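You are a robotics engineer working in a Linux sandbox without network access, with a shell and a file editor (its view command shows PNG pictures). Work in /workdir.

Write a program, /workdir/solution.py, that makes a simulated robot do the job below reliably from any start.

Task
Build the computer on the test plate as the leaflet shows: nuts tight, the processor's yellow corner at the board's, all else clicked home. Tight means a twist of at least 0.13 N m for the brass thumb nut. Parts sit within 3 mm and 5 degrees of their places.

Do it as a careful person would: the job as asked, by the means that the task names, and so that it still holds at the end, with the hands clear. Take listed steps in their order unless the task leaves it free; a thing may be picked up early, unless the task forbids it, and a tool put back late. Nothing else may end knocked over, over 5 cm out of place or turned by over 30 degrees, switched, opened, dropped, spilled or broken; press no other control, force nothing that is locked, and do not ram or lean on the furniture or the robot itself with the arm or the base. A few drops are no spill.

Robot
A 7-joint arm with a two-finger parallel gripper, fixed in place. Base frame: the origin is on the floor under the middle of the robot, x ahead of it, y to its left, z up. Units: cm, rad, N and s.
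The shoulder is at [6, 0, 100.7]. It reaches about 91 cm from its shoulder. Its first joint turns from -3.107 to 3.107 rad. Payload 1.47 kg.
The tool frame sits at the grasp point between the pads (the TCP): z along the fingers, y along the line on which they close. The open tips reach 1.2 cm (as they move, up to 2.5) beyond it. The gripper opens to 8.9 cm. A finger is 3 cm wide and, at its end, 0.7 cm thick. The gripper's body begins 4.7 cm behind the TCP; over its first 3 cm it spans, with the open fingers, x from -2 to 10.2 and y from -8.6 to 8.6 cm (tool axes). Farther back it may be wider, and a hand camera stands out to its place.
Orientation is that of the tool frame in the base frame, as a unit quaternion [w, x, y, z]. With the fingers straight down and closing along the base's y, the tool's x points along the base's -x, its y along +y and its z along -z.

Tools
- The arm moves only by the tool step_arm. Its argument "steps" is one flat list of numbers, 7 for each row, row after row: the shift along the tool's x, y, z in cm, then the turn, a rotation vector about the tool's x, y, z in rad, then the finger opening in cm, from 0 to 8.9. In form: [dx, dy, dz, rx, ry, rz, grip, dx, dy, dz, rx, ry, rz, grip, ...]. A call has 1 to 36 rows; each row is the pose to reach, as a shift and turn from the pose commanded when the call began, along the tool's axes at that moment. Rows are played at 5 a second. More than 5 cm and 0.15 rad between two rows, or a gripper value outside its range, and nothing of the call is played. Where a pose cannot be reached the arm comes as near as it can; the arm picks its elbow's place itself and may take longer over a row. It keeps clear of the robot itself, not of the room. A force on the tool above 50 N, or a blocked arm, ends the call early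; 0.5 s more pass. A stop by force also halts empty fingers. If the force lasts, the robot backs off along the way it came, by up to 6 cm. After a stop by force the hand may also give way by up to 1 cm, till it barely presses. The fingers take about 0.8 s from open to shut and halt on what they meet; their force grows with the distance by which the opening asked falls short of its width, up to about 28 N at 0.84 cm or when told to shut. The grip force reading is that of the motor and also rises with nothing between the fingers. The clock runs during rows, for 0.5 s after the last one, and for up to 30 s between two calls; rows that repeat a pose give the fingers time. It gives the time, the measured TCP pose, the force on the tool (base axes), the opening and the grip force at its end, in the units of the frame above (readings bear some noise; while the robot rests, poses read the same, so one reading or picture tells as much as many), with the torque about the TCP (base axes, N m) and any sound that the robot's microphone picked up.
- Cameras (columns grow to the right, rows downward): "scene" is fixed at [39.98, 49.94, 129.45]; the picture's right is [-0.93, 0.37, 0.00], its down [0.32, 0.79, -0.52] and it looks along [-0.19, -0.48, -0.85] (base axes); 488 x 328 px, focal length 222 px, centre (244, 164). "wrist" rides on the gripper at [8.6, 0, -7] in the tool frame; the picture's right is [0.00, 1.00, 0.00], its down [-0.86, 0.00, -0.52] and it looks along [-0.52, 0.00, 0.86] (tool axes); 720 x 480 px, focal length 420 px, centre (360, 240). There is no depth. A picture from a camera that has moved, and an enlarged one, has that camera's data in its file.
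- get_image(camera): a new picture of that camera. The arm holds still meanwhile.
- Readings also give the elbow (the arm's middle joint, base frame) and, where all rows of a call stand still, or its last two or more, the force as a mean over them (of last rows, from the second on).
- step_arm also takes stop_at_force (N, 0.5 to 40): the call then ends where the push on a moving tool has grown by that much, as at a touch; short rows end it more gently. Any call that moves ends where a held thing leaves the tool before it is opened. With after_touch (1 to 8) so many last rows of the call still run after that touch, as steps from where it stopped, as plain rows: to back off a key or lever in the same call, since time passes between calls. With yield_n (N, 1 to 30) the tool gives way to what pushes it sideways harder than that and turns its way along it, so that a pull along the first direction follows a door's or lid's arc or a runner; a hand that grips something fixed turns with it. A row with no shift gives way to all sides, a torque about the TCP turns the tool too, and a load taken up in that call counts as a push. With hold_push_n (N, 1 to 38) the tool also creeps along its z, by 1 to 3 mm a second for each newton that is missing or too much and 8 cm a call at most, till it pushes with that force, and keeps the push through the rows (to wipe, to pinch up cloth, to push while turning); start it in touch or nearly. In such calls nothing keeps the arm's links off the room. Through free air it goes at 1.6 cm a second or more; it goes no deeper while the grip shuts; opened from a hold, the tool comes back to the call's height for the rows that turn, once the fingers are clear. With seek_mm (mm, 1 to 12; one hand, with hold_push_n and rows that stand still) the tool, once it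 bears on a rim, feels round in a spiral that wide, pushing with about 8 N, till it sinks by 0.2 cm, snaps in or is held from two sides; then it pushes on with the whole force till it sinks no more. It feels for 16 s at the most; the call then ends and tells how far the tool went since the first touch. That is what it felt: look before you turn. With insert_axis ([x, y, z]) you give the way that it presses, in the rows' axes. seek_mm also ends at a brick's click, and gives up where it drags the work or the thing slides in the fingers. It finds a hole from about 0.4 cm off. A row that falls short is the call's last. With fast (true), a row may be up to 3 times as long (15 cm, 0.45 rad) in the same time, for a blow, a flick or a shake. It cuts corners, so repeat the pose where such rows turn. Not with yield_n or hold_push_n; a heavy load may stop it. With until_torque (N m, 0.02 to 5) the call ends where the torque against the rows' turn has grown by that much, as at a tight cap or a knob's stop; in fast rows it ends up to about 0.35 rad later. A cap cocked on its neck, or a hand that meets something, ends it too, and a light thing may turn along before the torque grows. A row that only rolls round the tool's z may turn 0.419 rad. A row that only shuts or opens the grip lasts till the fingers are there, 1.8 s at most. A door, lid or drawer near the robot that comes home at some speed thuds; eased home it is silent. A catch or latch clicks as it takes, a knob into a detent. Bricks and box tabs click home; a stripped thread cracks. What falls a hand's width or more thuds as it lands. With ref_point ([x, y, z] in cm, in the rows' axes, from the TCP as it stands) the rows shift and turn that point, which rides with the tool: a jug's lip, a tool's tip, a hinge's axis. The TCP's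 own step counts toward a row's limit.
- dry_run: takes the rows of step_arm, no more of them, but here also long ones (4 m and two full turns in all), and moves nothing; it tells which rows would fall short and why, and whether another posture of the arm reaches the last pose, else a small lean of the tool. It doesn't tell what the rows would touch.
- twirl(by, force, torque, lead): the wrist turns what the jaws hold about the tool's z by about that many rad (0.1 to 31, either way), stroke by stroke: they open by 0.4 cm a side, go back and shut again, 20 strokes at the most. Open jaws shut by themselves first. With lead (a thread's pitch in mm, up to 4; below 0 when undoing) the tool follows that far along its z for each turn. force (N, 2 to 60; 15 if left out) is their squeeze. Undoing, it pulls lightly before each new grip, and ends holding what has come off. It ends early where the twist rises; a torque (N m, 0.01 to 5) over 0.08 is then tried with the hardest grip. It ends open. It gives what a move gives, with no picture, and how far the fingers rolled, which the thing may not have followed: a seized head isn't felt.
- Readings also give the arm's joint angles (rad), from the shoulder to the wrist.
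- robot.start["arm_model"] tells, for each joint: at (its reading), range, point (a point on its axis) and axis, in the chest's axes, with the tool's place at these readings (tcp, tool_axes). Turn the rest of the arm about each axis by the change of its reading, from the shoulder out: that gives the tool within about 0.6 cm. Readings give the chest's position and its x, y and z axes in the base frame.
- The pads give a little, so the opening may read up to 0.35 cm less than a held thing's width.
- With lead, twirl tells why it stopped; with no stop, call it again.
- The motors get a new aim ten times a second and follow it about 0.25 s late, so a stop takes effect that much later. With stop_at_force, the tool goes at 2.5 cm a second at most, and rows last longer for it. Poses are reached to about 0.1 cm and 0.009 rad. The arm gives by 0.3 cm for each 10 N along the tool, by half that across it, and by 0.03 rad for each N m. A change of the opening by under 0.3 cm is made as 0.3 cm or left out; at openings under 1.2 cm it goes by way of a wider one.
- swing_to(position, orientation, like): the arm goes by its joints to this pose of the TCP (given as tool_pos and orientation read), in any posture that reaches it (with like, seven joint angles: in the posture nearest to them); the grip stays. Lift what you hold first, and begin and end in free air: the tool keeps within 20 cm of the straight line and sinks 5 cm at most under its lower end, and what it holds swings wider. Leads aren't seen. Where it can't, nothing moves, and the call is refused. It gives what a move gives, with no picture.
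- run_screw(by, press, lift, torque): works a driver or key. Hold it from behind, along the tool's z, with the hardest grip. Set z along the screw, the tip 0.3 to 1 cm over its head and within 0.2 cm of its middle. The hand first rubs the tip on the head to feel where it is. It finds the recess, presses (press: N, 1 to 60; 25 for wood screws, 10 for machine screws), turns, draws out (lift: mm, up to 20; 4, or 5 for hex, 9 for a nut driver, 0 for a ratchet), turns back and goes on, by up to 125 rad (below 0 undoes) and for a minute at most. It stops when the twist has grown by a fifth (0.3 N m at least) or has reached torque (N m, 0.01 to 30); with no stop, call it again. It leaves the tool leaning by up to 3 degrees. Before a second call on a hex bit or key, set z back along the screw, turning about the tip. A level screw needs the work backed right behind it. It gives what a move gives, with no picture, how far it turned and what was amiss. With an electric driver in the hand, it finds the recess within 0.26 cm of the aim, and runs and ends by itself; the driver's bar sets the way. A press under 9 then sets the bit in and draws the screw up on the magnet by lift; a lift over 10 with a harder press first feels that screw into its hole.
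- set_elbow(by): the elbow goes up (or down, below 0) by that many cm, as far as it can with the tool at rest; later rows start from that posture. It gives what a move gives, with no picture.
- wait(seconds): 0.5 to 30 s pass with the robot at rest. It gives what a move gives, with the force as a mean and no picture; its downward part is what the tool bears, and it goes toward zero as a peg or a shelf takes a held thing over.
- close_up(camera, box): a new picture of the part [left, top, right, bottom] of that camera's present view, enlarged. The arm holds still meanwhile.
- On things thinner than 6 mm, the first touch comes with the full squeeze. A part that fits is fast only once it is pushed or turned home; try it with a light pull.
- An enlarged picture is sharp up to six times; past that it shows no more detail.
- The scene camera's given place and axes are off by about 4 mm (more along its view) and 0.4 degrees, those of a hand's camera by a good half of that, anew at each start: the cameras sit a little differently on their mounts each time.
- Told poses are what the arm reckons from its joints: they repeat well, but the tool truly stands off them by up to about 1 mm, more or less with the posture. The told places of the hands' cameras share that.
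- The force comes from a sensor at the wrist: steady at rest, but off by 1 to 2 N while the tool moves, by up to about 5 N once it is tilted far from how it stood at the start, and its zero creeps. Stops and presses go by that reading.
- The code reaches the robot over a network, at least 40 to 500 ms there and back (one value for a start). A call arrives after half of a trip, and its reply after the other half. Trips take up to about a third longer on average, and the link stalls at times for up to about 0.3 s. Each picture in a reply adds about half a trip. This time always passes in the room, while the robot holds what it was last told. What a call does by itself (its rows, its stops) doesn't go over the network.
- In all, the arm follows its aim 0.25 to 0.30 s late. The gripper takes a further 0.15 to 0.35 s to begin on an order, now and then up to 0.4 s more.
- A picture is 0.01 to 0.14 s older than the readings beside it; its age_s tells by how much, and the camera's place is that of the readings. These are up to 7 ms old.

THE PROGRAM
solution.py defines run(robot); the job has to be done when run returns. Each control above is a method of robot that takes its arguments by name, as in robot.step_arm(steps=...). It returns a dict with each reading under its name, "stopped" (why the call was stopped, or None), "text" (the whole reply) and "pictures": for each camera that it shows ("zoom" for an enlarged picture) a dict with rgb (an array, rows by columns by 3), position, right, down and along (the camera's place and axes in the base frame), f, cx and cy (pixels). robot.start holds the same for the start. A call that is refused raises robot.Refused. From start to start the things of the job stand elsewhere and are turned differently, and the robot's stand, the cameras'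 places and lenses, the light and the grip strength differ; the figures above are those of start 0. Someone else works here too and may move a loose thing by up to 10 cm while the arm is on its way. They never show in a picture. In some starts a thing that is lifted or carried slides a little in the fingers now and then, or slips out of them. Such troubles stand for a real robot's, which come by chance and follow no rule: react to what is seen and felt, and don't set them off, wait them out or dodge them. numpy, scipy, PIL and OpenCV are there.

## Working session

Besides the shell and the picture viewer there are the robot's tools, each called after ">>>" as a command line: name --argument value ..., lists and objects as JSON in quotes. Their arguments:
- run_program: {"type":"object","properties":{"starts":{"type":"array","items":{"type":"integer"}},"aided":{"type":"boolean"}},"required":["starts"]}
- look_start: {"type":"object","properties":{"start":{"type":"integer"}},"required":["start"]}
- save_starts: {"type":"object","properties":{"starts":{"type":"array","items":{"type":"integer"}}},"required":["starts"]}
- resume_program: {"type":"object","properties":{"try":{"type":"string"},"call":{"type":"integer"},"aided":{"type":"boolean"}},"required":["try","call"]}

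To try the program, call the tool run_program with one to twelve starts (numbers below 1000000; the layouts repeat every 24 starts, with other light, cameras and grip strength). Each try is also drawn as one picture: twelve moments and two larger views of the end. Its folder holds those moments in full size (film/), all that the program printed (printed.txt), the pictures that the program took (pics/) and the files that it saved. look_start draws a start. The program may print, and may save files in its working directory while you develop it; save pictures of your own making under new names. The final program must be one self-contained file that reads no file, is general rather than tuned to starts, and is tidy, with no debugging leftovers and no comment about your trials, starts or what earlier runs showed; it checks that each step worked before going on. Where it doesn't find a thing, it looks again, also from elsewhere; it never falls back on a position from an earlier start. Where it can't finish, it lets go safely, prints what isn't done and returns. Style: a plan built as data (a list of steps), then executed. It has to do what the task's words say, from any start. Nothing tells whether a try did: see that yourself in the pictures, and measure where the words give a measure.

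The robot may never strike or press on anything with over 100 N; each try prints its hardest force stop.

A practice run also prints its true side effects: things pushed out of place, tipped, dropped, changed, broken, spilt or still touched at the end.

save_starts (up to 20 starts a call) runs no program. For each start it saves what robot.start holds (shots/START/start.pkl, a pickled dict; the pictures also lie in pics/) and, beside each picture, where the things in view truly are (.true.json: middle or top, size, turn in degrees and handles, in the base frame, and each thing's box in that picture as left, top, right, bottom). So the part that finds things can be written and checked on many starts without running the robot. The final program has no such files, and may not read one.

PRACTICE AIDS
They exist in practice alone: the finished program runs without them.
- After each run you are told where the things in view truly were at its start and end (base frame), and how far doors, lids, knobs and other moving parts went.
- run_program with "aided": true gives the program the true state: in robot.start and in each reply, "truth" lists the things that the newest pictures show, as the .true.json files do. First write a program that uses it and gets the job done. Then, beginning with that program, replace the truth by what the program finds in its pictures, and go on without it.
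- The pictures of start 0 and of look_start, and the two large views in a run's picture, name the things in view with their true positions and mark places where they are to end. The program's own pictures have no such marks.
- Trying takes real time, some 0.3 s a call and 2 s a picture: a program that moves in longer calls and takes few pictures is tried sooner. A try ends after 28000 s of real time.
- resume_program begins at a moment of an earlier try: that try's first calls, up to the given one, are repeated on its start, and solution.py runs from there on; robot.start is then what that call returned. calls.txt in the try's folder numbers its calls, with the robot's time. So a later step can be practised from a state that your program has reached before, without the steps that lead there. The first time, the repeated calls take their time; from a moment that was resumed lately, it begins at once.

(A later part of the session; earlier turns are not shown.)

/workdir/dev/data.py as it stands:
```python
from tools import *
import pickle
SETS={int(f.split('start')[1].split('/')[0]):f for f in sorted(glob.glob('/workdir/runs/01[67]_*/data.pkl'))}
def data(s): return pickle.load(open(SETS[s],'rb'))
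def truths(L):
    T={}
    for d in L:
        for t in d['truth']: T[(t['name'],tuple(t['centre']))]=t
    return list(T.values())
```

```bash
cd /workdir/dev; cat src/20_shapes.py; cat ../runs/065_start4005/printed.txt | cut -c1-160 | head -70
```

```text
# ------------------------------------------------------------------ models of the things

# A cue says how the inside of an outline differs from the outside, as weights of the
# channels of a view: lightness, redness, greenness, yellowness and lack of colour.
LIGHT, RED, GREEN, YELLOW, GREY = np.eye(5)
DARK, PURPLE, BLUE = -LIGHT, -GREEN, -YELLOW
NOT_BLUE, NOT_GREEN, NOT_RED = YELLOW, -GREEN, -RED

# The patch of colour by which a thing is first noticed, and how strong that colour is at least.
Mark = namedtuple("Mark", "cue centre width area least", defaults=[-np.inf])
# A block of a part that the fingers may pinch across one axis, where along it, from which sides,
# by how much the opening may then read less than the block's width, and how far the fingers must be tilted.
Hold = namedtuple("Hold", "axis low high shifts cost sides slack least_tilt", defaults=[(0,), 0.0, (Z,), 0.4, 0])


class Shape:
    """Edge points for the camera, and solids for the hand to keep clear of."""

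    def __init__(self, spacing, mark, holds=(), symmetry=1, rests=(Z,), feel=None):
        self.spacing, self.mark, self.holds = spacing, mark, holds
        self.marks = {}           # other or further marks, for a direction that points up
        self.symmetry = symmetry  # how many turns about z leave it the same
        self.rests = rests        # its directions that can point up when it lies still, the usual one first
        self.feel = feel          # a point on its top that a fingertip can touch or press
        self.edges = np.zeros((0, 21))
        self.solids = []  # the corners of its blocks and drums
        self.cores = []   # the limits of blocks just inside those

    def edge(self, start, end, face_a, face_b, inward, cue, rounding=0.0, count=None):
        """An edge is seen as an outline where just one of its two faces is in view."""
        count = count or max(2, round(np.linalg.norm(end - start) / self.spacing))
        rows = [np.r_[start + (end - start) * share, unit(end - start), face_a, face_b, inward, cue, rounding]
                for share in 0.1 + 0.8 * (np.arange(count) + 0.5) / count]
        self.edges = np.vstack([self.edges, rows])

    def face(self, cue, points, normal=Z, count=None):
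        points = np.array(points, float)
        for start, end in zip(points, np.roll(points, -1, axis=0)):
            inward = unit(np.cross(normal, end - start))
            inward *= np.sign(inward @ (points.mean(axis=0) - start))
            self.edge(start, end, normal, np.zeros(3), inward, cue, count=count)

    def patch(self, cue, x, y, z, length, width, normal=Z):
        signs = [(-1, -1), (1, -1), (1, 1), (-1, 1)]
        self.face(cue, [(x + i * length / 2, y + j * width / 2, z) for i, j in signs], normal)

    def disc(self, cue, x, y, z, radius, count=12, normal=Z):
        ring = np.arange(count) * 2 * np.pi / count
        outer = radius / np.cos(np.pi / count)
        self.face(cue, [(x + outer * np.cos(a), y + outer * np.sin(a), z) for a in ring], normal, count=1)

    def box(self, cue, x, y, z, length, width, rounding=0.0):
        """A block around (x, y) between the two heights z; without a cue it is only solid."""
        limits = np.array([(x - length / 2, y - width / 2, z[0]), (x + length / 2, y + width / 2, z[1])])
        self.solids.append(corners(*limits))
        self.cores.append(limits + [[0.03 + rounding], [-0.03 - rounding]])
        if cue is None:
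            return
        for along, i, j in product(range(3), (0, 1), (0, 1)):
            first, second = (along + 1) % 3, (along + 2) % 3
            start, end = limits.copy()
            start[first] = end[first] = limits[i, first]
            start[second] = end[second] = limits[j, second]
            face_a, face_b = np.eye(3)[first] * (2 * i - 1), np.eye(3)[second] * (2 * j - 1)
            self.edge(start, end, face_a, face_b, -face_a - face_b, cue, rounding)

    def drum(self, cue, x, y, z, radius, count=16):
        half = np.pi / count
        ring = [np.array([np.cos(a), np.sin(a), 0]) for a in np.arange(2 * count + 1) * half]
        self.solids.append(np.array([(x, y, height) + radius * out for out in ring[::2] for height in z]))
        self.cores.append(np.array([(x - 0.69 * radius, y - 0.69 * radius, z[0] + 0.03),
                                    (x + 0.69 * radius, y + 0.69 * radius, z[1] - 0.03)]))
        if cue is None:
            return
        for before, out, after in zip(ring[::2], ring[1::2], ring[2::2]):
            foot, head = [(x, y, height) + radius * out for height in z]
            self.edge(foot, head, before, after, -out, cue)
            for rim, cap in ((foot, -Z), (head, Z)):
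                along = 0.01 * np.cross(Z, out)
                self.edge(rim - along, rim + along, out, cap, -out - cap, cue, count=1)

    def include(self, other, frame):
        edges = other.edges.copy()
        edges[:, :15] = (edges[:, :15].reshape(-1, 5, 3) @ frame[:3, :3].T).reshape(-1, 15)
        edges[:, :3] += frame[:3, 3]
        self.edges = np.vstack([self.edges, edges])
        self.cores += [np.sort(place(frame, core), axis=0) for core in other.cores]

    @property
    def outline(self):
        return np.vstack(self.solids)

    @property
    def hulls(self):
        return [(solid.min(axis=0), solid.max(axis=0)) for solid in self.solids]

    @property
    def radius(self):
        return np.linalg.norm(self.outline - self.mark.centre, axis=1).max()

    def variants(self, frame):
        """All poses that look the same as this one."""
        return [frame @ at(yaw=2 * np.pi * k / self.symmetry) for k in range(self.symmetry)]

    def resting(self, up):
        """The pose in which it lies on z = 0 with this direction of its own pointing up."""
        turn = spin(unit(np.cross(up, Z) + 1e-6 * X) * np.arccos(up @ Z))
        return at(z=-place(turn, self.outline)[:, 2].min()) @ turn


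STUDS = [(9.5, 8.5), (-9.5, 8.5), (9.5, -8.5), (-9.5, -8.5)]
PLATE_TOP, STUD_TOP, BOARD_LEVEL, HOLDER_TOP, REST_LEVEL = 0.8, 3.0, 2.16, 0.8, 2.66
ROUND = 24


def plate_shape():
    shape = Shape(1.2, Mark(YELLOW, (0, 9.4, PLATE_TOP), 1.6, 19, 0.45), feel=(0, 0, PLATE_TOP))
    shape.box(NOT_BLUE, 0, 0, (0, PLATE_TOP), 23, 21, rounding=0.1)
    for _ in range(3):
        shape.patch(YELLOW, 0, 9.4, PLATE_TOP, 12, 1.6)
    for x, y in STUDS:
        shape.drum(YELLOW, x, y, (PLATE_TOP, 2.0), 0.42, count=8)
        shape.drum(YELLOW, x, y, (2.0, STUD_TOP - 0.1), 0.2, count=8)
    return shape


def board_shape():
    """Its origin lies in the middle of its upper face."""
    holds = [Hold(1, (-2, -7.19, 0.04), (2, -3.91, 0.62))]
    shape = Shape(0.9, Mark(GREEN, (0, 0, 0), 16, 330), holds)
    shape.box(GREEN, 0, 0, (-0.16, 0), 21, 19)
    for x, y in STUDS:
        shape.disc(LIGHT, x, y, 0, 0.56, count=16)
    capacitors = ([(x, 6.3) for x in range(-2, 4)] + [(-5, 3.4 + 0.9 * k) for k in range(4)]
                  + [(-9.2, -2 + 1.2 * k) for k in range(4)])
    for x, y in capacitors:
        shape.drum(None, x, y, (0, 0.57), 0.3)
        shape.disc(LIGHT, x, y, 0.57, 0.29, count=6)
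    shape.box(None, 0.5, 2, (0, 0.5), 4.4, 4.4)
    shape.patch(NOT_GREEN, 0.5, 2, 0.48, 4.4, 4.4)
    shape.face(RED, [(-2.5, -1, 0), (-1.25, -1, 0), (-2.5, 0.25, 0)])
    for y in (-4.3, -6.8):
        shape.box(BLUE, 0, y, (0, 0.62), 14, 0.78, rounding=0.08)
        for x in (-7.17, 7.17):
            shape.box(None, x, y, (0, 1.17), 0.41, 0.67)
            shape.patch(LIGHT, x, y, 1.17, 0.41, 0.67)
    shape.box(NOT_GREEN, -7.2, 1.2, (0, 0.72), 0.67, 8.94, rounding=0.08)
    shape.box(BLUE, -4.4, -1.7, (0, 1.56), 2.2, 2.2)
    shape.drum(NOT_GREEN, 6, -1.3, (0, 0.52), 1.19)
    for x in (-3.05, 4.05):
        shape.drum(NOT_GREEN, x, 2, (0, 0.77), 0.39, count=8)
        shape.drum(None, x, 2, (0.77, 1.74), 0.16)
    for x, width, top in [(-3.1, 1.7, 2.67), (-1, 1.7, 2.97), (1.1, 1.7, 2.67), (3.1, 1.4, 1.57)]:
        shape.box(None, x, 8.3, (0, top), width, 2.4)
        shape.patch(LIGHT, x, 8.3, top, width, 2.4)
    shape.box(NOT_GREEN + LIGHT, 9.2, 1.5, (0, 1.1), 1.3, 5.4, rounding=0.05)
    shape.box(None, 6.2, 4.8, (0, 1.26), 1.53, 0.79)
    shape.patch(LIGHT, 6.2, 4.8, 1.26, 1.53, 0.79)
    return shape


def nut_shape():
    holds = [Hold(1, (-0.3, -0.93, 0.75), (0.3, 0.93, 2.08)),
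             Hold(1, (-0.83, -0.93, 1.18), (0.83, 0.93, 2.08), shifts=(0, -0.55, 0.55), sides=(X,)),
             Hold(1, (-0.3, -0.93, 1.18), (0.3, 0.93, 2.0), sides=(-Z,)),
             Hold(1, (-0.3, -0.93, 1.18), (0.3, 0.93, 2.0), shifts=(-0.9, 0.9), cost=3, sides=(Z, -Z)),
             Hold(1, (-0.3, -0.63, 0), (0.3, 0.63, 1.1), shifts=(0, -0.9, 0.9), cost=3, sides=(-Z,))]
    shape = Shape(0.3, Mark(YELLOW, (0, 0, 1.6), 1.8, 3.2, 0.25), holds, symmetry=ROUND, rests=(Z, X, -Z))
    shape.drum(NOT_BLUE, 0, 0, (0, 1.18), 0.63)
    shape.edges = shape.edges[shape.edges[:, 2] < 1.17]
    shape.drum(NOT_BLUE, 0, 0, (1.18, 2.08), 0.91)
    shape.disc(RED + YELLOW + LIGHT / 2, 0, 0, 2.08, 0.9, count=24)
    shape.disc(DARK, 0, 0, 0, 0.19, count=24, normal=-Z)
    shape.disc(LIGHT, 0, 0, 0, 0.62, count=16, normal=-Z)
    return shape


def processor_shape():
    holds = ([Hold(axis, (-1.63, -1.63, 0.15), (1.63, 1.63, 0.43)) for axis in (0, 1)]
             + [Hold(axis, (-1.88, -1.88, 0), (1.88, 1.88, 0.43), sides=(-Z,)) for axis in (0, 1)])
    shape = Shape(0.35, Mark(LIGHT, (0, 0, 0.43), 3.2, 10.5), holds, rests=(Z, -Z), feel=(0, 0, 0.43))
    shape.marks[0, 0, -1] = [Mark(GREEN + LIGHT / 2, (0, 0, 0), 3.7, 14)]
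    shape.box(None, 0, 0, (0, 0.15), 3.75, 3.75)
    shape.patch(GREEN + LIGHT, 0, 0, 0, 3.75, 3.75, normal=-Z)
    shape.box(None, 0, 0, (0.15, 0.43), 3.25, 3.25)
    shape.patch(LIGHT, 0, 0, 0.41, 3.25, 3.25)
    shape.face(YELLOW, [(-1.55, -1.55, 0.43), (-0.65, -1.55, 0.43), (-1.55, -0.65, 0.43)], count=7)
    return shape


def cell_shape():
    hold = Hold(1, (-0.3, -1, 0), (0.3, 1, 0.32))
    holds = [hold, hold._replace(sides=(-Z,), least_tilt=0.5)]
    shape = Shape(0.3, Mark(LIGHT, (0, 0, 0.16), 2, 3.1), holds, symmetry=ROUND, rests=(Z, -Z, X), feel=(0, 0, 0.32))
    shape.drum(None, 0, 0, (0, 0.32), 1.0)
    shape.disc(LIGHT, 0, 0, 0.31, 0.99, count=36)
    shape.disc(LIGHT, 0, 0, 0.01, 0.99, count=36, normal=-Z)
    return shape


def print_shape(cue, sizes, symmetry):
    shape = Shape(max(sizes[0]) / 7, Mark(cue, (0, 0, 0), 0, 0), symmetry=symmetry)
    shape.box(None, 0, 0, (-0.1, -0.01), 0.65, 0.65)
    for length, width in sizes:
        shape.patch(cue, 0, 0, 0, length, width)
    return shape


def sink_shape():
    holds = [Hold(axis, (-2.8, -2.8, 1.4), (2.8, 2.8, 3.0), cost=cost) for axis, cost in ((1, 0), (0, 1))]
    shape = Shape(0.45, Mark(NOT_BLUE, (0, 0, 2.6), 5.6, 38), holds, symmetry=2, feel=(0, 0, 3))
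    shape.marks[0, 0, 1] = [shape.mark, shape.mark._replace(cue=GREY)]
    shape.box(None, 0, 0, (0, 2.55), 5.2, 5.2)
    shape.box(GREY + DARK / 2, 0, 0, (2.55, 3.0), 5.6, 5.6, rounding=0.05)
    for y in (-2.55, 2.55):
        shape.edge(np.array([-2.5, y, 3]), np.array([2.5, y, 3]), Z, 0 * Z, -Y * np.sign(y), LIGHT)
    for x in (-3.5, 3.5):
        shape.box(GREY + DARK / 2, x, 0, (0, 0.39), 1.6, 1.4, rounding=0.03)
    return shape


def fan_shape():
    holds = [Hold(1, (-2.5, -2.5, 0.5), (2.5, 2.5, 1.5))]
    shape = Shape(0.5, Mark(LIGHT, (0, 0, 1.4), 1.7, 2.3), holds, symmetry=4, feel=(0, 0, 1.5))
    shape.box(GREY + DARK / 2, 0, 0, (0, 1.5), 5, 5, rounding=0.05)
    shape.disc(LIGHT, 0, 0, 1.49, 0.84, count=30)
    return shape


def memory_shape():
    holds = [Hold(1, (-1.5, -0.3, 1.6), (1.5, 0.3, 3.2), shifts=(0, -2, 2)),
             Hold(1, (-1.5, -0.3, 2.25), (1.5, 0.3, 3.2), cost=3),
             Hold(2, (-1.5, -0.3, 0), (1.5, 0.3, 3.2), shifts=(0, -2, 2, -4, 4), sides=(Y, -Y), slack=1)]
    shape = Shape(0.6, Mark(RED, (0, 0, 2.4), 1.0, 16, 0.2), holds, rests=(Z, Y, -Y), feel=(0, 0, 3.2))
    shape.box(None, 0, 0, (0, 3.1), 13.3, 0.13)
    shape.box(RED, 0, 0, (0.75, 3.2), 12.7, 0.6, rounding=0.05)
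    shape.face(NOT_RED, [(-5.6, -0.3, 1.3), (-0.7, -0.3, 1.3), (-0.7, -0.3, 2.6), (-5.6, -0.3, 2.6)], -Y)
    for side, (z, inward) in product((Y, -Y), ((0.02, Z), (0.42, -Z))):
        middle = 0.07 * side + z * Z
        shape.edge(middle - 6.5 * X, middle + 6.5 * X, side, 0 * X, inward, YELLOW + LIGHT / 2, count=8)
    for x in (-6.35, 6.35):
        shape.edge(np.array([x, -0.25, 3.18]), np.array([x, 0.25, 3.18]), Z, 0 * X, -X * np.sign(x), RED, count=4)
    return shape


def dongle_shape():
    holds = [Hold(axis, (-0.85, -0.45, 2.5), (0.85, 0.45, 4.2), cost=cost, sides=(Z, X, Y))
             for axis, cost in ((1, 0), (0, 0.5))]
    shape = Shape(0.2, Mark(PURPLE, (0, 0, 2.9), 1.4, 3.2), holds, rests=(Z, X, Y), feel=(0, 0, 4.2))
    shape.box(PURPLE, 0, 0, (1.2, 4.2), 1.7, 0.9, rounding=0.2)
    shape.spacing = 0.6
    shape.box(GREY + LIGHT, 0, 0, (0, 1.2), 1.2, 0.45)
    return shape


def module_shape():
    holds = [Hold(0, (-0.59, -1.5, 1.9), (0.59, 1.5, 3.6)),
             Hold(1, (-0.59, -2.3, 2.2), (0.59, 2.3, 3.6), shifts=(0, -0.4, 0.4), cost=0.5, sides=(X, Z)),
             Hold(1, (-0.6, -2.62, 0.92), (0.6, 2.62, 1.59), cost=1, sides=(X, Z, -Z)),
             Hold(2, (-0.46, -1.5, 0), (0.46, 1.5, 3.6), cost=1, sides=(X,))]
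    shape = Shape(0.35, Mark(YELLOW, (0, 0, 2.6), 2, 9.5, 0.45), holds, symmetry=2, rests=(X, Z, -Z), feel=(0, 0, 3.6))
    shape.box(LIGHT, 0, 0, (0, 0.92), 0.93, 5.0, rounding=0.03)
    shape.box(LIGHT, 0, 0, (0.92, 1.59), 1.2, 5.24, rounding=0.05)
    shape.box(YELLOW, 0, 0, (1.59, 3.6), 1.18, 4.6, rounding=0.05)
    for x in (-0.59, 0.59):
        shape.edge(np.array([x, -2.3, 1.6]), np.array([x, 2.3, 1.6]), X * np.sign(x), 0 * X, Z, YELLOW)
    return shape


def card_shape():
    """Its circuit board lies in the plane x = 0, with its own heat sink on the +x side."""
    holds = [Hold(0, (-0.08, -1.4, 3.7), (0.92, 1.4, 5.4), shifts=(0, -1.4, 1.4)),
             Hold(2, (0.1, -1.4, 1.6), (0.92, 1.4, 5.4), shifts=(0, -1.4, 1.4), sides=(X,)),
             Hold(2, (-0.08, -1.4, 0), (0.8, 1.4, 5.8), shifts=(0, -2, 2), sides=(-X,))]
    shape = Shape(0.5, Mark(BLUE, (0, 0, 3.3), 5, 40), holds, rests=(Z, X, -X), feel=(0, 0, 5.8))
    shape.marks[1, 0, 0] = [Mark(DARK, (0.92, 0, 3.5), 3.8, 23)]
    shape.box(None, 0, 0, (0, 0.65), 0.16, 8.3)
    shape.box(BLUE, 0, 0, (0.65, 5.8), 0.16, 10)
    shape.edges = shape.edges[shape.edges[:, 2] > 0.7]
    for side, (z, cue) in product((X, -X), ((0.02, YELLOW + LIGHT / 2), (0.36, BLUE))):
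        shape.edge(0.08 * side + (0, -4, z), 0.08 * side + (0, 4, z), side, 0 * X, Z, cue, count=12)
    shape.box(GREY + DARK, 0.5, 0, (1.6, 5.36), 0.84, 6)
    shape.box(None, 0.41, 4.4, (1.9, 5.5), 0.67, 1.2)
    shape.face(LIGHT, [(0.08, 3.8, 5.5), (0.75, 3.8, 5.5), (0.75, 5, 5.5), (0.08, 5, 5.5)], count=4)
    for low, high in ((2, 3.6), (3.95, 5.5)):
        shape.face(LIGHT, [(0.75, 3.78, low), (0.75, 5, low), (0.75, 5, high), (0.75, 3.78, high)], X)
    return shape


PLATE, BOARD, NUT = plate_shape(), board_shape(), nut_shape()
PROCESSOR, CELL, SINK, FAN = processor_shape(), cell_shape(), sink_shape(), fan_shape()
MEMORY, DONGLE, MODULE, CARD = memory_shape(), dongle_shape(), module_shape(), card_shape()

# Parts whose two faces differ only by a print: the print, where it is, how far it may be turned,
# the contrast that it has at least, and the part's axis about which the faces change places.
PRINTS = {
    CELL: (print_shape(DARK, [(0.65, 0.09), (0.09, 0.65)], 4), at(z=0.32), np.pi, 0.17, X),
    MEMORY: (print_shape(NOT_RED, [(4.9, 1.3)], 2), at(-3.15, -0.3, 1.95) @ spin(X * np.pi / 2), 0, 0.4, Z),
}

# The pockets of the parts holder, whose origin is in the middle of its upper face.
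POCKETS = {
    "processor": (PROCESSOR, at(7.8, -5.5, 1)),
    "coin cell": (CELL, at(7.8, 0.5, 1)),
    "first memory module": (MEMORY, at(-3.2, -6.2)),
    "second memory module": (MEMORY, at(-3.2, -2.2)),
    "dongle": (DONGLE, at(7.8, 6.2)),
    "graphics card": (CARD, at(-3.2, 6.2, 0, -np.pi / 2)),
}


def holder_shape(stocked):
    shape = Shape(0.8, Mark(RED, (-3.2, -2.2, 2.4), 1.0, 16, 0.2))
    shape.box(NOT_BLUE, 0, 0, (-HOLDER_TOP, 0), 22, 17, rounding=0.05)
    for y, post in ((-6.2, 6.77), (-2.2, 6.77), (6.2, 5.16)):
        shape.box(None, -3.2, y, (0, 0.62), 2 * post, 0.7)
        for x in (-post, post):
            shape.box(None, x - 3.2, y, (0, 1.75), 0.65, 0.75)
    shape.box(None, -3.2, 1.8, (0, 0.5), 5.6, 1.55)
    shape.box(None, 7.8, 6.2, (0, 0.7), 1.8, 1.05)
    shape.box(None, 7.8, -5.5, (0, 1), 2.4, 2.4)
    shape.drum(None, 7.8, 0.5, (0, 1), 0.6)
    for part, frame in POCKETS.values() if stocked else ():
        shape.include(part, frame)
    return shape


HOLDER, STOCKED_HOLDER = holder_shape(False), holder_shape(True)


class Thing:
    """A thing of the job. It moves along with its host: the thing it sits on, or the arm."""

    def __init__(self, name, shape, frame, host=None):
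        self.name, self.shape, self.host = name, shape, host
        self.pose = frame

    @property
    def pose(self):
        return self.host.pose @ self.offset if self.host else self.offset

    @pose.setter
    def pose(self, frame):
        self.offset = inverse(self.host.pose) @ frame if self.host else frame

    @property
    def centre(self):
        return place(self.pose, self.shape.mark.centre)

    def put_on(self, host):
        frame, self.host = self.pose, host
        self.pose = frame
Mishap with the processor: the arm was stopped on its way: the held thing left the tool; the commanded pose is now the measured one.
Searching for the processor.
Mishap with the coin cell: the arm was stopped on its way: the held thing left the tool; the commanded pose is now the measured one.
Searching for the coin cell.
Mishap with the coin cell: the coin cell is not between the fingers as it should be.
Searching for the coin cell.
Mishap with the coin cell: the coin cell is not between the fingers as it should be.
Searching for the coin cell.
Mishap with the coin cell: the coin cell is not between the fingers as it should be.
Searching for the coin cell.
Mishap with the coin cell: the coin cell is not between the fingers as it should be.
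Searching for the coin cell.
Searching for the coin cell.
Mishap with the coin cell: the coin cell is not between the fingers as it should be.
Searching for the coin cell.
Mishap with the coin cell: the coin cell is not between the fingers as it should be.
Searching for the coin cell.
Mishap with the coin cell: the coin cell is not between the fingers as it should be.
Searching for the coin cell.
Mishap with the coin cell: the coin cell did not click.
Searching for the coin cell.
Mishap with the coin cell: the coin cell is not between the fingers as it should be.
Searching for the coin cell.
Searching for the coin cell.
Searching for the coin cell.
Searching for the coin cell.
Searching for the coin cell.
Searching for the coin cell.
Searching for the coin cell.
Searching for the coin cell.
Searching for the coin cell.
Stopped: the coin cell could not be fitted. Not done: coin cell, heat sink, fan, second memory module, first memory module, dongle, power module, graphics card
```

```bash
cd /workdir/dev; cat src/30_vision.py | sed -n 1,331p | grep -n "def " ; sed -n '/^def by_print/,/^def /p' src/30_vision.py; sed -n '/^def contrast/,/^def /p' src/30_vision.py;  sed -n '/^def apart/,/^def /p' src/*.py; ls; sed -n 1,80p build.py
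```

```text
8:def tip_reach(gap):
13:def finger_blocks(gap, opened=None):
32:    def __init__(self, picture, tcp, gap, mount):
46:    def camera(self):
49:    def project(self, points):
54:    def on_level(self, pixel, level):
59:    def index(self, pixels):
64:    def shows(self, thing):
67:    def channels(self, blur=0.7):
79:    def values(self, pixels, blur):
85:    def outline(self, shape, frame, others=(), limit=None):
109:    def match(self, thing, others, reach):
132:    def blobs(self, mark, level):
153:def sampled(layer, pixels):
161:def hidden(points, eye, blocks, frame):
171:def contrast(shape, frame, views, step, shifts=np.zeros((1, 3))):
188:def search(shape, frame, views, step, turns, shifts):
196:def sweep(shape, frame, views, span, swing, step):
205:def tumble(shape, frame, views):
215:def fit(things, views, doubts, reach, others=(), axes=np.eye(3), calibrate=False):
266:def coarse_step(shape):
270:def refine(thing, views, doubt, others):
277:def track(thing, views, span, swing, doubt=LYING, others=()):
285:def detect(shape, up, views, level, levels, others, doubt):
307:def best_first(hits):
311:def distinct(hits):
320:def is_new(thing, known):
325:def by_print(thing, views):
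def by_print(thing, views):
    """Of the two poses in which a lying part has the same outline, the one that its upper face bears out."""
    sign, where, swing, least, axis = PRINTS[thing.shape]
    frames = thing.pose, turned(thing.pose, thing.pose[:3, :3] @ axis * np.pi, thing.centre)
    face_down, face_up = sorted(frames, key=lambda frame: (frame @ where)[2, 2])
    trace('print', np.array([100 * sweep(sign, face_up @ where, views, 0.16, swing, 0.04)[0]]))
    return face_up if sweep(sign, face_up @ where, views, 0.16, swing, 0.04)[0] > least else face_down
def contrast(shape, frame, views, step, shifts=np.zeros((1, 3))):
    """How much contrast an outline has, from -1 to 1, with the pose moved by each of the shifts."""
    pivot = place(frame, shape.mark.centre)
    total, count, most = 0, 0, 1
    for view in views:
        _, pixels, normals, cues = view.outline(shape, frame, limit=160)
        middle, depth = view.project(pivot)
        probe = max(1.5, 0.8 * step * view.f / depth)
        moved = pixels + (view.project(pivot + shifts)[0] - middle)[:, None]
        (inner, inner_seen), (outer, outer_seen) = (view.values(moved + side * probe * normals, probe / 2.5)
                                                    for side in (1, -1))
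        seen = inner_seen & outer_seen
        total = total + (np.clip(np.einsum("snc,nc->sn", inner - outer, cues) / 0.25, -1, 1) * seen).sum(axis=1)
        count, most = count + seen.sum(axis=1), max(most, len(pixels))
    return total / np.maximum(count, 0.6 * most)


def search(shape, frame, views, step, turns, shifts):
def apart(a, b):
    """Distance and angle between two poses."""
    return np.linalg.norm(a[:3, 3] - b[:3, 3]), np.linalg.norm(turn_of(inverse(a) @ b))


def unit(vectors):
ba1.py
base0.py
board007.pkl
build.py
cases.py
cellpics.py
data.py
dropcrop.py
dropmont.py
drops.py
ds.py
ds2.py
e1.py
e10.py
e2.py
e3.py
e31.py
e32.py
e33.py
e34.py
e35.py
e36.py
e37.py
e38.py
e39.py
e4.py
e40.py
e41.py
e42.py
e5.py
e6.py
e7.py
e8.py
e9.py
ed.py
eng0.py
final_13b.py
firm.py
fitboard.py
fitboard2.py
fitholder.py
fitsmall.py
flips.py
hov.py
kin0.py
last.sh
lib.py
lost.sh
mont.py
mount10.pkl
mounts.pkl
overlay.py
p0.py
p1.py
p2.py
p3.py
p4.py
resid.py
s1.py
sl.sh
src
src_ctx10a
src_ctx11a
src_ctx12a
src_ctx13a
src_ctx13b
src_ctx5
src_ctx7a
src_ctx8a
src_ctx9a
t_a.py
t_bench.py
t_c1.py
t_c2.py
t_cal.py
t_cal2.py
t_card.py
t_card2.py
t_card3.py
t_cardgeo.py
t_cl.py
t_close.py
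t_detect.py
t_flip.py
t_flip2.py
t_g1.py
t_grasps.py
t_k.py
t_k2.py
t_laden.py
t_lost.py
t_mem.py
t_mem2.py
t_miss.py
t_n.py
t_refit.py
t_resc.py
t_route.py
t_route2.py
t_route3.py
t_sc.py
t_sing.py
t_sink.py
t_sw.py
t_v.py
tools.py
tr.sh
unused.py
verify.py
vm.py
wrap.py
x1.py
x2.py
x3.py
x4.py
x5.py
x_cam.py
x_drop.py
x_flip.py
x_swing.py
x_swing2.py
x_thin.py
x_upset.py
xa.py
xb.py
xn.py
xt.py
"""build.py final | dev [extra.py] [resume=RUN:CALL]"""
import sys,glob,re
src=''.join(open(f).read() for f in sorted(glob.glob('/workdir/dev/src/*.py')))
if sys.argv[1]=='final':
    out=''.join(l for l in src.splitlines(True) if not re.match(r'\s*(trace|show|keep)\(',l))
else:
    out=src+open('/workdir/dev/overlay.py').read()+'CALL0=0\n'+open('/workdir/dev/wrap.py').read()
    for a in sys.argv[2:]:
        if a.startswith('resume='):
            run,call=a[7:].split(':'); d=f'/workdir/runs/{run}'
            out+=f'CALL0={call}\nSTATE="{d}/state{int(call):04d}.pkl"\ndef main(robot):\n    job=Job(robot); job.carry_out(restore(job,STATE))\n'
        else: out+=open('/workdir/dev/'+a).read()
compile(out,'s','exec'); open('/workdir/solution.py','w').write(out); print(len(out.splitlines()),'lines')
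```

```bash
cd /workdir/dev; cat src/50_planning.py; cat verify.py | head -50
```

```text
# ------------------------------------------------------------------ planning

MAP_ORIGIN, MAP_CELLS, MAP_SCALE = np.array([-10, -100]), (2000, 1300), 10
TILTS = np.radians([0, 4, 8, 12, 16, 20, 25, 30, 35, 40, 45, 50, 55, 60, -5, -10, -20, -30, -35, -40])
POLAR_SCALE, SWING = (1, 55, 1, 20, 20, 12), 10  # cm for each polar unit; the length from which the arm swings
HANDLING = 5      # the cost of putting a part down once more to grasp it anew
SCOOP = 0.62      # how far a toppled card or memory module is tipped up to be grasped by its faces
SLOT_PLAY = 0.09  # how far the card may lean in its slot, where the arm would not reach it upright

# The tool's pose in the part's frame, the part's width there with its slack, the opening to come with,
# how far down the part the fingers reach, and a cost.
Grasp = namedtuple("Grasp", "frame width slack opened depth cost")
# A pose in which a part may be let go, its cost, and the cost from there on where no plain move follows.
Stop = namedtuple("Stop", "pose cost onward", defaults=[0, np.inf])
# A grasp, the part's poses before and after, whether it is scooped up, whether it goes to its goal,
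# how it leans on going in, and how far it can be turned there.
Move = namedtuple("Move", "grasp source target scooped final lean stroke", defaults=[False, False, None, 0])


def cells(points):
    """Columns and rows of these points in the maps of the bench."""
    nearest = np.rint((points[..., :2] - MAP_ORIGIN) * MAP_SCALE)
    return np.clip(nearest, 0, np.subtract(MAP_CELLS[::-1], 1)).astype(np.int32)


def read_map(layer, points):
    index = cells(np.asarray(points))
    return layer[index[..., 1], index[..., 0]]


def widened(layer, margin):
    size = 2 * round(margin * MAP_SCALE) + 1
    return cv2.dilate(layer, cv2.getStructuringElement(cv2.MORPH_ELLIPSE, (size, size)))


def skin(low, high, spacing):
    """A grid of points over the faces of a block."""
    shares = np.array(list(product(*(spaced(length, spacing) for length in np.subtract(high, low)))))
    return low + shares[(shares % 1 == 0).any(axis=1)] * np.subtract(high, low)


@lru_cache(None)
def hand_points(gap, opened):
    """Points on the fingertips, and on the rest of the hand, in the tool's frame."""
    blocks = finger_blocks(gap, opened)
    body = [((-2, -8.6, -7.7), (2, 8.6, -4.7)), ((2, -5, -10), (8.6, 5, -4.7)), ((8.6, -5, -10), (10.2, 5, -6.3)),
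            ((-4.5, -4.5, -20), (4.5, 4.5, -9))]
    return (np.vstack([skin(*block, 0.3 if k < 2 else 0.7) for k, block in enumerate(blocks[:4])]),
            np.vstack([skin(*block, 1.3 if k < 7 else 3) for k, block in enumerate(blocks[4:] + body)]))


def lowest_point(tool, gap):
    """The middle of the fingertips' lowest edge or face, from the TCP, in the base's axes."""
    side = -np.sign(tool[2, 0]) * min(1, abs(tool[2, 0]) / 0.15)
    point = tool[:3, :3] @ (PAD * side, 0, tip_reach(gap))
    return point - Z * PAD * abs(tool[2, 0]) * (1 - abs(side))


class Terrain:
    """How high things stand on the bench: those of the job, and whatever else is there."""

    def __init__(self, things, level, clutter, ground):
        level = np.float32(level)
        known = np.full(MAP_CELLS, level)
        solids = [place(thing.pose, solid) for thing in things for solid in thing.shape.solids]
        for solid in sorted(solids, key=lambda points: points[:, 2].max()):
            cv2.fillConvexPoly(known, cv2.convexHull(cells(solid)), float(solid[:, 2].max()))
        self.fine, self.fat, self.clutter = widened(known, 0.1), widened(known, 0.6), level + clutter
        self.level, self.cruise = level, np.maximum(np.maximum(self.fat, level + 2), widened(self.clutter, 0.6))
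        self.wide = cv2.dilate(self.cruise, np.ones((4 * MAP_SCALE, 4 * MAP_SCALE), np.uint8))
        inland = cv2.distanceTransform(np.uint8(ground), cv2.DIST_L2, 3) / MAP_SCALE
        self.hazard = 8 * np.float32(self.wide > level + 3.6) + 4 * np.maximum(7 - inland, 0)  # for what falls there

    @staticmethod
    def clearance(layer, tools, points):
        """How far above a map the nearest of these points of the hand is, for each tool pose."""
        batches = (points @ batch[:, :3, :3].transpose(0, 2, 1) + batch[:, None, :3, 3]
                   for batch in np.array_split(tools, 1 + len(tools) // 100))
        return np.concatenate([(moved[..., 2] - read_map(layer, moved)).min(axis=1) for moved in batches])

    def cost(self, tools, gap, opened):
        """How awkward and how cramped these poses are, as ends of a move straight down."""
        cost = np.maximum(strain(tools), strain(pose(2 * Z) @ tools))
        usable = np.isfinite(cost)
        tips, body = hand_points(gap, opened)
        tools = tools[usable]
        tight, roomy, body_room = (self.clearance(layer, tools, points) for layer, points in
                                   [(self.fine, tips), (self.fat, tips), (self.fat, body)])
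        unknown = np.minimum(self.clearance(self.clutter, tools, tips), self.clearance(self.clutter, tools, body) - 1.5)
        cost[usable] += np.where((tight < -0.03) | (body_room < 0.2), np.inf,
                                 20 * np.clip(0.1 - roomy, 0, 0.1) + 2 * np.maximum(1.5 - body_room, 0) ** 2
                                 + 5 * np.maximum(-0.03 - unknown, 0))
        return cost

    def best(self, tools, gap, preference=0):
        """The least costly of these tool poses."""
        cost = self.cost(np.array(tools), gap, gap) + preference
        if not np.isfinite(cost.min()):
            raise Trouble("there is no way to bring the hand there")
        return tools[cost.argmin()]

    def route(self, start, goal, points, least, swung, laden):
        """A way between two polar poses for these points of the hand: up and in, across, out and down.

        A laden hand keeps low, away from the bench's edge, and would rather go round tall things than over them."""
        options, rings = [], [(0, outer) for outer in (np.inf, 66, 58, 50, 46, 42, 36)] + [(44, 50), (50, 58), (58, 66)]
        for height, ring, upright in product((0, 7, 8.5, 10, 12, 15, 19, 24, 30), rings, (1, 0.4, 0)):
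            def leaving(end):
                top = max(end[2], self.level + max(height, least))
                return [end, np.r_[end[:2], end[2] + upright * (top - end[2]), end[3:]],
                        np.r_[np.clip(end[0], *ring), end[1], top, 0 if swung else end[3], end[4:]]]

            stations = np.array(leaving(start) + leaving(goal)[::-1])
            options.append((stations, np.linalg.norm(np.diff(stations, axis=0) * POLAR_SCALE, axis=1)))
        best = (np.inf, None)
        for stations, lengths in sorted(options, key=lambda option: option[1].sum()):
            if lengths.sum() >= best[0]:
                break
            legs = [a + spaced(length + 0.01, 1.5)[:, None] * (b - a)
                    for a, b, length in zip(stations, stations[1:], lengths)]
            across = swing_path(stations[2:4], spaced(lengths[2] + 0.01, 1.5)) if swung else legs[2]
            way, cost = [np.vstack(legs[:2]), across, np.vstack(legs[3:])], lengths.sum()
            for rows, layer in zip(way, (self.cruise, self.wide if swung else self.cruise, self.cruise)):
                tools = from_polar(rows)
                cost += (7 * (np.maximum(2.5 - self.clearance(layer, tools, points), 0) ** 2).sum()
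                         + 100 * np.maximum(stretch(tools) - REACH + 0.2, 0).sum() + 40 * np.isinf(strain(tools)).sum()
                         + laden * (read_map(self.hazard, tools[:, :3, 3])
                                    + 0.4 * np.maximum(rows[:, 2] - self.level - 11, 0)).sum())
            best = min(best, (cost, way), key=lambda option: option[0])
        return best[1]


@lru_cache(None)
def grasps_of(shape):
    """Every way to pinch one of the shape's holds from above, with the fingers tilted or not."""
    pad = np.array([(x, 0, -z) for x in np.linspace(-PAD, PAD, 30) for z in np.linspace(0, 2, 21)])
    cores, grasps = np.array(shape.cores), []
    approaches = [(hold, up) for hold in shape.holds for up in hold.sides]
    for (hold, up), side, tilt, lift in product(approaches, (1, -1), TILTS, (0, 0.15, 0.4)):
        closing, block = side * np.eye(3)[hold.axis], corners(hold.low, hold.high)
        top, width = (block @ up).max(), np.ptp(block @ closing)
        depth = min(np.ptp(block @ up), 2) - lift
        if closing @ up or abs(tilt) < hold.least_tilt or depth < 0.25 or (lift > 0.2 and depth < 0.7):
            continue
        forward = np.cross(up, closing)
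        frame = pose(axes=np.array([forward, closing, -up]).T) @ spin(Y * tilt)
        points = place(frame, pad + Z * tip_reach(width))
        lowest = (points @ up).min()
        contact = points[points @ up <= lowest + depth].mean(axis=0)
        for shift in hold.shifts:
            offset = block.mean(axis=0) + shift * forward - contact
            grasp = pose(offset + up * (top - depth - lowest - offset @ up)) @ frame
            opened = width + min(width + 0.2, 1)
            fingers = place(grasp, hand_points(width + 0.05, opened)[0])[:, None, None]
            if not (np.sign(fingers - cores).sum(axis=2) == 0).all(axis=-1).any():
                cost = hold.cost + 3 * lift / depth + 0.3 * abs(shift) + (depth < 0.5) * min(15 * abs(tilt), 1)
                grasps.append(Grasp(grasp, width, hold.slack, opened, depth, cost))
    return grasps


def grasp_costs(shape, frames, terrain):
    """The cost of each of the shape's grasps (columns) with the part at each of these poses (rows)."""
    return np.transpose([terrain.cost(np.array(frames) @ grasp.frame, grasp.width, grasp.opened) + grasp.cost / 2
                         for grasp in grasps_of(shape)])


def is_toppled(part):
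    return part.shape in (MEMORY, CARD) and abs(part.pose[2, 2]) < 0.3


def tipped_up(shape, frame):
    """A flat part's pose with its upper edge lifted by a finger: turned about that edge, and raised a little."""
    points, along = place(frame, shape.outline), frame[:3, 2]
    edge = frame[:3, 3] + shape.holds[0].high[2] * along
    return pose(0.3 * Z) @ turned(frame, SCOOP * np.cross(along, Z), np.r_[edge[:2], points[:, 2].min()])


def strokes(table):
    """From the costs of grasps all round a nut: the cost and the angle of the best clockwise stroke from each."""
    worst = np.maximum.accumulate([np.roll(table, steps, axis=0) for steps in range(ROUND - 3)])
    costs = worst[1:] + 24 / np.arange(1, len(worst))[:, None, None]
    return costs.min(axis=0), (costs.argmin(axis=0) + 1) * 2 * np.pi / ROUND


def shunning(tools, failed):
    """A cost for tool poses like those from which moves have failed."""
    misses = [inverse(move.source @ move.grasp.frame) @ tools for move in failed if move]
    return sum(7 * ((np.trace(miss, axis1=-2, axis2=-1) > 3.9) & (np.linalg.norm(miss[..., :3, 3], axis=-1) < 1.5))
               for miss in misses)


def plan_move(part, goal, stops, terrain, failed):
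    """The first move of the cheapest way, if any, to bring a part to its goal, by way of stops if need be."""
    frames = np.array([part.shape.variants(frame) for frame in [part.pose, goal, *(stop.pose for stop in stops)]])
    eased = np.concatenate([frames[:1], pose(0.15 * Z) @ frames[1:]])
    leans = np.array([spin(Y * angle) for angle in ((0, SLOT_PLAY, -SLOT_PLAY) if part.shape is CARD else (0,))])
    lean_costs = grasp_costs(part.shape, eased[1, 0] @ leans, terrain).min(axis=1) + 100 * abs(leans[:, 0, 2])
    lean = leans[lean_costs.argmin()]
    eased[1] = eased[1] @ lean
    table = grasp_costs(part.shape, eased.reshape(-1, 4, 4), terrain).reshape(*frames.shape[:2], -1)
    grasps = np.array([grasp.frame for grasp in grasps_of(part.shape)])
    scooped = is_toppled(part) & (abs(grasps[:, 2, 1]) < 0.5)
    if scooped.any():
        table[0] = np.where(scooped, grasp_costs(part.shape, [tipped_up(part.shape, part.pose)], terrain), table[0])
    for row, variants in zip(table, frames):
        row += shunning(variants[:, None] @ grasps, failed)
    table[1] += 14 * (1 - grasps[:, 2, 2] ** 2)
    table[2:] += np.reshape([stop.cost for stop in stops], (-1, 1, 1))
    angles = np.zeros(table.shape)
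    if part.shape is NUT:
        table[1], angles[1] = strokes(np.where(grasps[:, 2, 2] < -np.cos(0.6), table[1], np.inf))
    costs = table.min(axis=1)
    moves = np.array([(row + costs).min(axis=1) for row in costs]) + HANDLING
    ahead = np.array([np.inf, 0, *(stop.onward for stop in stops)])
    for _ in range(3):
        ahead = np.minimum(ahead, (moves + ahead).min(axis=1))
    there = 1 + (moves[0] + ahead)[1:].argmin()
    if not np.isfinite(moves[0, there] + ahead[there]):
        return None
    choice = (costs[0] + costs[there]).argmin()
    trace('plan', part.name, 'to', there - 1, 'cost', costs[0, choice], costs[there, choice], 'ahead', ahead[there], 'direct', moves[0, 1] - HANDLING)
    source, target = table[[0, there], :, choice].argmin(axis=1)
    return Move(grasps_of(part.shape)[choice], frames[0, source], frames[there, target], scooped[choice], there == 1,
                lean, angles[there, target, choice])


@lru_cache(None)
def surface(shape):
    """Points all over a shape's blocks and drums."""
    points = []
    for solid in shape.solids:
        low, high = solid.min(axis=0), solid.max(axis=0)
        grid = skin(low, high, 0.12)
        radii, limits = (np.linalg.norm((each - (low + high) / 2)[:, :2], axis=1) for each in (grid, solid))
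        points.append(grid[radii < limits.max() + 0.01])
    return np.vstack(points)


def pinches_along(points, axes):
    """Grasps with the tool in these axes, at any place along a part and to any depth; points are its surface."""
    local = points @ axes
    middle = local[:, 0].mean()
    for shift in middle + np.linspace(-1, 1, 9) * (np.ptp(local[:, 0]) / 2 + 0.4):
        within = local[abs(local[:, 0] - shift) < PAD - 0.15]
        for depth in (0.25, 0.4, 0.6, 0.9, 1.3, 1.8):
            tip = within[:, 2].min() + depth
            zone = within[within[:, 2] <= tip]
            low, high = zone[:, 1].min(), zone[:, 1].max()
            sides = zone[zone[:, 1] < low + 0.1], zone[zone[:, 1] > high - 0.1]
            width, bite = high - low, min(tip - side[:, 2].min() for side in sides)
            if not (0.14 < width < 7.5 and bite > 0.15):
                continue
            offset = (np.max([side.min(axis=0) for side in sides], axis=0)
                      - np.min([side.max(axis=0) for side in sides], axis=0))
            skew = min(np.linalg.norm(offset[::2].clip(0)) / width, 0.7)
            frame, width = pose(axes @ (shift, (low + high) / 2, tip - tip_reach(width)), axes), round(width, 1)
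            cost = 2 / bite + 15 * skew + 0.5 * abs(shift - middle)
            yield Grasp(frame, width, width - 0.08, width + 1, depth, cost)
            yield Grasp(frame, width, width - 0.08, width + 0.5, depth, cost + 3)


def pinches(part):
    """Rough grasps for a part that leans or is hemmed in: across one of its axes, or more nearly level."""
    shape, up, grasps = part.shape, part.pose[2, :3], []
    across = [frame[:3, 1] for frame in shape.variants(np.eye(4))[:12:2]] if shape.symmetry == ROUND else [X, Y]
    for axis, share, side in product([*across, Z], (0, 0.5, 1), (1, -1)):
        closing = side * unit(axis - share * (axis @ up) * up)
        if abs(closing @ up) < 0.7 and closing @ axis * side > 0.5 and (not share or abs(axis @ up) > 0.15):
            forward = unit(np.cross(up, closing))
            frame = pose(axes=np.array([forward, closing, np.cross(forward, closing)]).T)
            for tilt in np.radians([0, 15, 30, 45, -15]):
                if np.isfinite(strain(pose(part.centre + 2 * Z, (part.pose @ frame @ spin(Y * tilt))[:3, :3]))):
                    grasps += pinches_along(surface(shape), (frame @ spin(Y * tilt))[:3, :3])
    return grasps


def plan_rescue(part, spots, terrain, failed):
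    """A move, if there is one, that takes a part, held anyhow, from an awkward place to bare bench.

    Where the hand can, it turns the part toward the nearest way in which it lies still."""
    options = []
    for grasp in pinches(part):
        tools = (part.pose @ grasp.frame)[None]
        costs = terrain.cost(tools, grasp.width, grasp.opened) + shunning(tools, failed)
        options.append((costs[0] + grasp.cost, grasp))
    rests = [part.pose[:3, :3] @ (up * side) for up in part.shape.rests for side in (1, -1) if side > 0 or not up[2]]
    up, targets = max(rests, key=lambda direction: direction[2]), []
    for angle in (np.arccos(np.clip(up[2], 0.87, 1)), 0):
        frame = spin(unit(np.cross(up, Z) + 1e-6 * X) * angle) @ part.pose
        points = place(frame, part.shape.outline)
        lying = pose(-np.r_[points.mean(axis=0)[:2], points[:, 2].min()]) @ frame
        targets += [pose(spot + 0.3 * Z) @ at(yaw=k * np.pi / 6) @ lying for spot in spots for k in range(12)]
    for cost, grasp in sorted(options, key=lambda option: option[0])[:20 * len(spots)]:
        costs = (cost + terrain.cost(np.array(targets) @ grasp.frame, grasp.width, grasp.opened)
                 + np.repeat([0, HANDLING], len(targets) // 2))
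        if np.isfinite(costs.min()):
            trace('rescue', cost, grasp.cost, grasp.width, grasp.opened, grasp.depth, to_polar(part.pose @ grasp.frame)[3:], len(options))
            return Move(grasp, part.pose, targets[costs.argmin()])
    return None


def way_out(points, terrain):
    """The short level shift that takes these points of a part furthest clear of things and of the bench's edge."""
    def hindrance(shift):
        swept = points + np.linspace(0.25, 1, 4)[:, None, None] * shift
        return (np.maximum(read_map(terrain.fine, swept) - swept[..., 2], 0).mean()
                + 0.02 * (read_map(terrain.wide, swept[-1]) + read_map(terrain.hazard, swept[-1]) / 4).mean())

    return min((place(at(yaw=k * np.pi / 8), 4 * X) for k in range(16)), key=hindrance)
"""verify.py RUN start:x,y,yaw ... -> top-down crops of the processor in its socket and of the four studs"""
from lib import *
import json,glob,os
def load(f):
    p=json.load(open(f[:-4]+'.json')); p['rgb']=cv2.imread(f)[...,::-1].copy()
    return V0(p,np.eye(4),0)
def inview(f,pt,far):
    p=json.load(open(f[:-4]+'.json')); l=np.array([p['right'],p['down'],p['along']])@(pt-p['position'])
    if not 5<l[2]<far: return False
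    u,v=p['f']*l[:2]/l[2]+(p['cx'],p['cy'])
    return 50<u<670 and 40<v<300
def rect(v,F,r,n=120):
    src=v.project(place(F,[(-r,r,0),(r,r,0),(r,-r,0),(-r,-r,0)]))[0]
    return cv2.warpPerspective(v.rgb,cv2.getPerspectiveTransform(np.float32(src),np.float32([(0,0),(n,0),(n,n),(0,n)])),(n,n))
rows=[]
for a in sys.argv[2:]:
    s,c=a.split(':'); x,y,yaw=map(float,c.split(',')); B=at(x,y,76.16,np.radians(yaw))
    fs=sorted(glob.glob(f'/workdir/runs/{sys.argv[1]}_start{s}/pics/*_wrist.png'),key=lambda f:int(os.path.basename(f).split('_')[0]))
    seat=B@at(.5,2,.36); best=(-9,)
    for f in fs[len(fs)//3:]:
        if inview(f,seat[:3,3],30):
            v=load(f); q=sweep(PROCESSOR,seat,[v],.6,0,.1)[0]; best=max(best,(q,f))
    row=[rect(load(best[1]),seat,3.4)]
    for sx,sy in STUDS:
        F=B@at(sx,sy,1.5); g=[f for f in fs if inview(f,F[:3,3],36)]
        row.append(rect(load(g[-1]),F,2.2))
    im=np.hstack(row); cv2.putText(im,s,(2,12),0,.45,(255,255,0),1); rows.append(im)
if len(rows)%2: rows.append(0*rows[0])
cv2.imwrite('/workdir/view/a.png',np.vstack([np.hstack([a,np.zeros((120,16,3),np.uint8),b]) for a,b in zip(rows[::2],rows[1::2])])[...,::-1])
```

```bash
cd /workdir/dev; cat lib.py | head -30; cat overlay.py | head -80; cat cellpics.py | head -40; grep -n "left the tool" ../runs/065_start4005/calls.txt | cut -c1-200; sed -n 1,3p ../runs/065_start4005/calls.txt | cut -c1-300; ls ../runs/065_start4005 ; ls ../runs/065_start4005/pics | wc -l
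```

```text
"""loads src/*.py into one namespace for offline tests"""
import glob,sys,time
from data import *
for f in sorted(glob.glob('/workdir/dev/'+__import__('os').environ.get('SRC','src')+'/*.py')): exec(compile(open(f).read(),f,'exec'))
def trace(*a,**k): pass
def show(*a,**k): pass
exec(open('/workdir/dev/overlay.py').read())
def V0(p,m,gap=0):
    ax=np.array([p['right'],p['down'],p['along']]).T
    return View(p,np.array(p['position'])-ax@CAMERA[:3,:3].T@CAMERA[:3,3],gap,m)
def overlay(view,things,others=(),sc=1,reach=.1):
    im=cv2.resize(view.rgb,None,fx=sc,fy=sc,interpolation=cv2.INTER_CUBIC)
    e=cv2.resize(cv2.morphologyEx(view.clear,cv2.MORPH_GRADIENT,np.ones((2,2),np.uint8)),None,fx=sc,fy=sc)>0; im[e]=(255,128,0)
    for t in things:
        P,uv,n,off=view.match(t,[o for o in {*things,*others} if o is not t],reach)
        for u,o in zip(uv,off):
            cv2.circle(im,tuple(int(x) for x in np.round(((u+.5)*sc-.5)*16)),14,(0,255,255) if not abs(o)<1.5 else (255,0,255),-1,cv2.LINE_AA,4)
    return im
def yaw_of(T): return np.degrees(np.arctan2(T[1,0],T[0,0]))
def brief(T): return f'({T[0,3]:.2f},{T[1,3]:.2f},{T[2,3]:.2f}|{yaw_of(T):.1f} t{np.degrees(np.arccos(np.clip(T[2,2],-1,1))):.1f})'
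from lib import *
import json,glob,os
def load(f):
    p=json.load(open(f[:-4]+'.json')); p['rgb']=cv2.imread(f)[...,::-1].copy(); return p
fs=sorted(glob.glob('/workdir/runs/065_start4005/pics/*_wrist.png'),key=lambda f:int(os.path.basename(f).split('_')[0]))
print(len(fs))
ims=[]
sel=fs[len(fs)//4:]
sel=[sel[int(i)] for i in np.linspace(0,len(sel)-1,30)]
for f in sel:
    im=cv2.resize(load(f)['rgb'][40:400,180:540],(210,210),interpolation=cv2.INTER_AREA); cv2.putText(im,os.path.basename(f).split('_')[0],(2,14),0,.5,(255,255,0),1); ims.append(im)
cv2.imwrite('/workdir/view/a.png',np.vstack([np.hstack(ims[i:i+6]) for i in range(0,30,6)])[...,::-1])
1 4.0 s swing_to
2 5.9 s step_arm
3 6.0 s get_image
calls.txt
film
film.png
pics
printed.txt
solution.py
416
```

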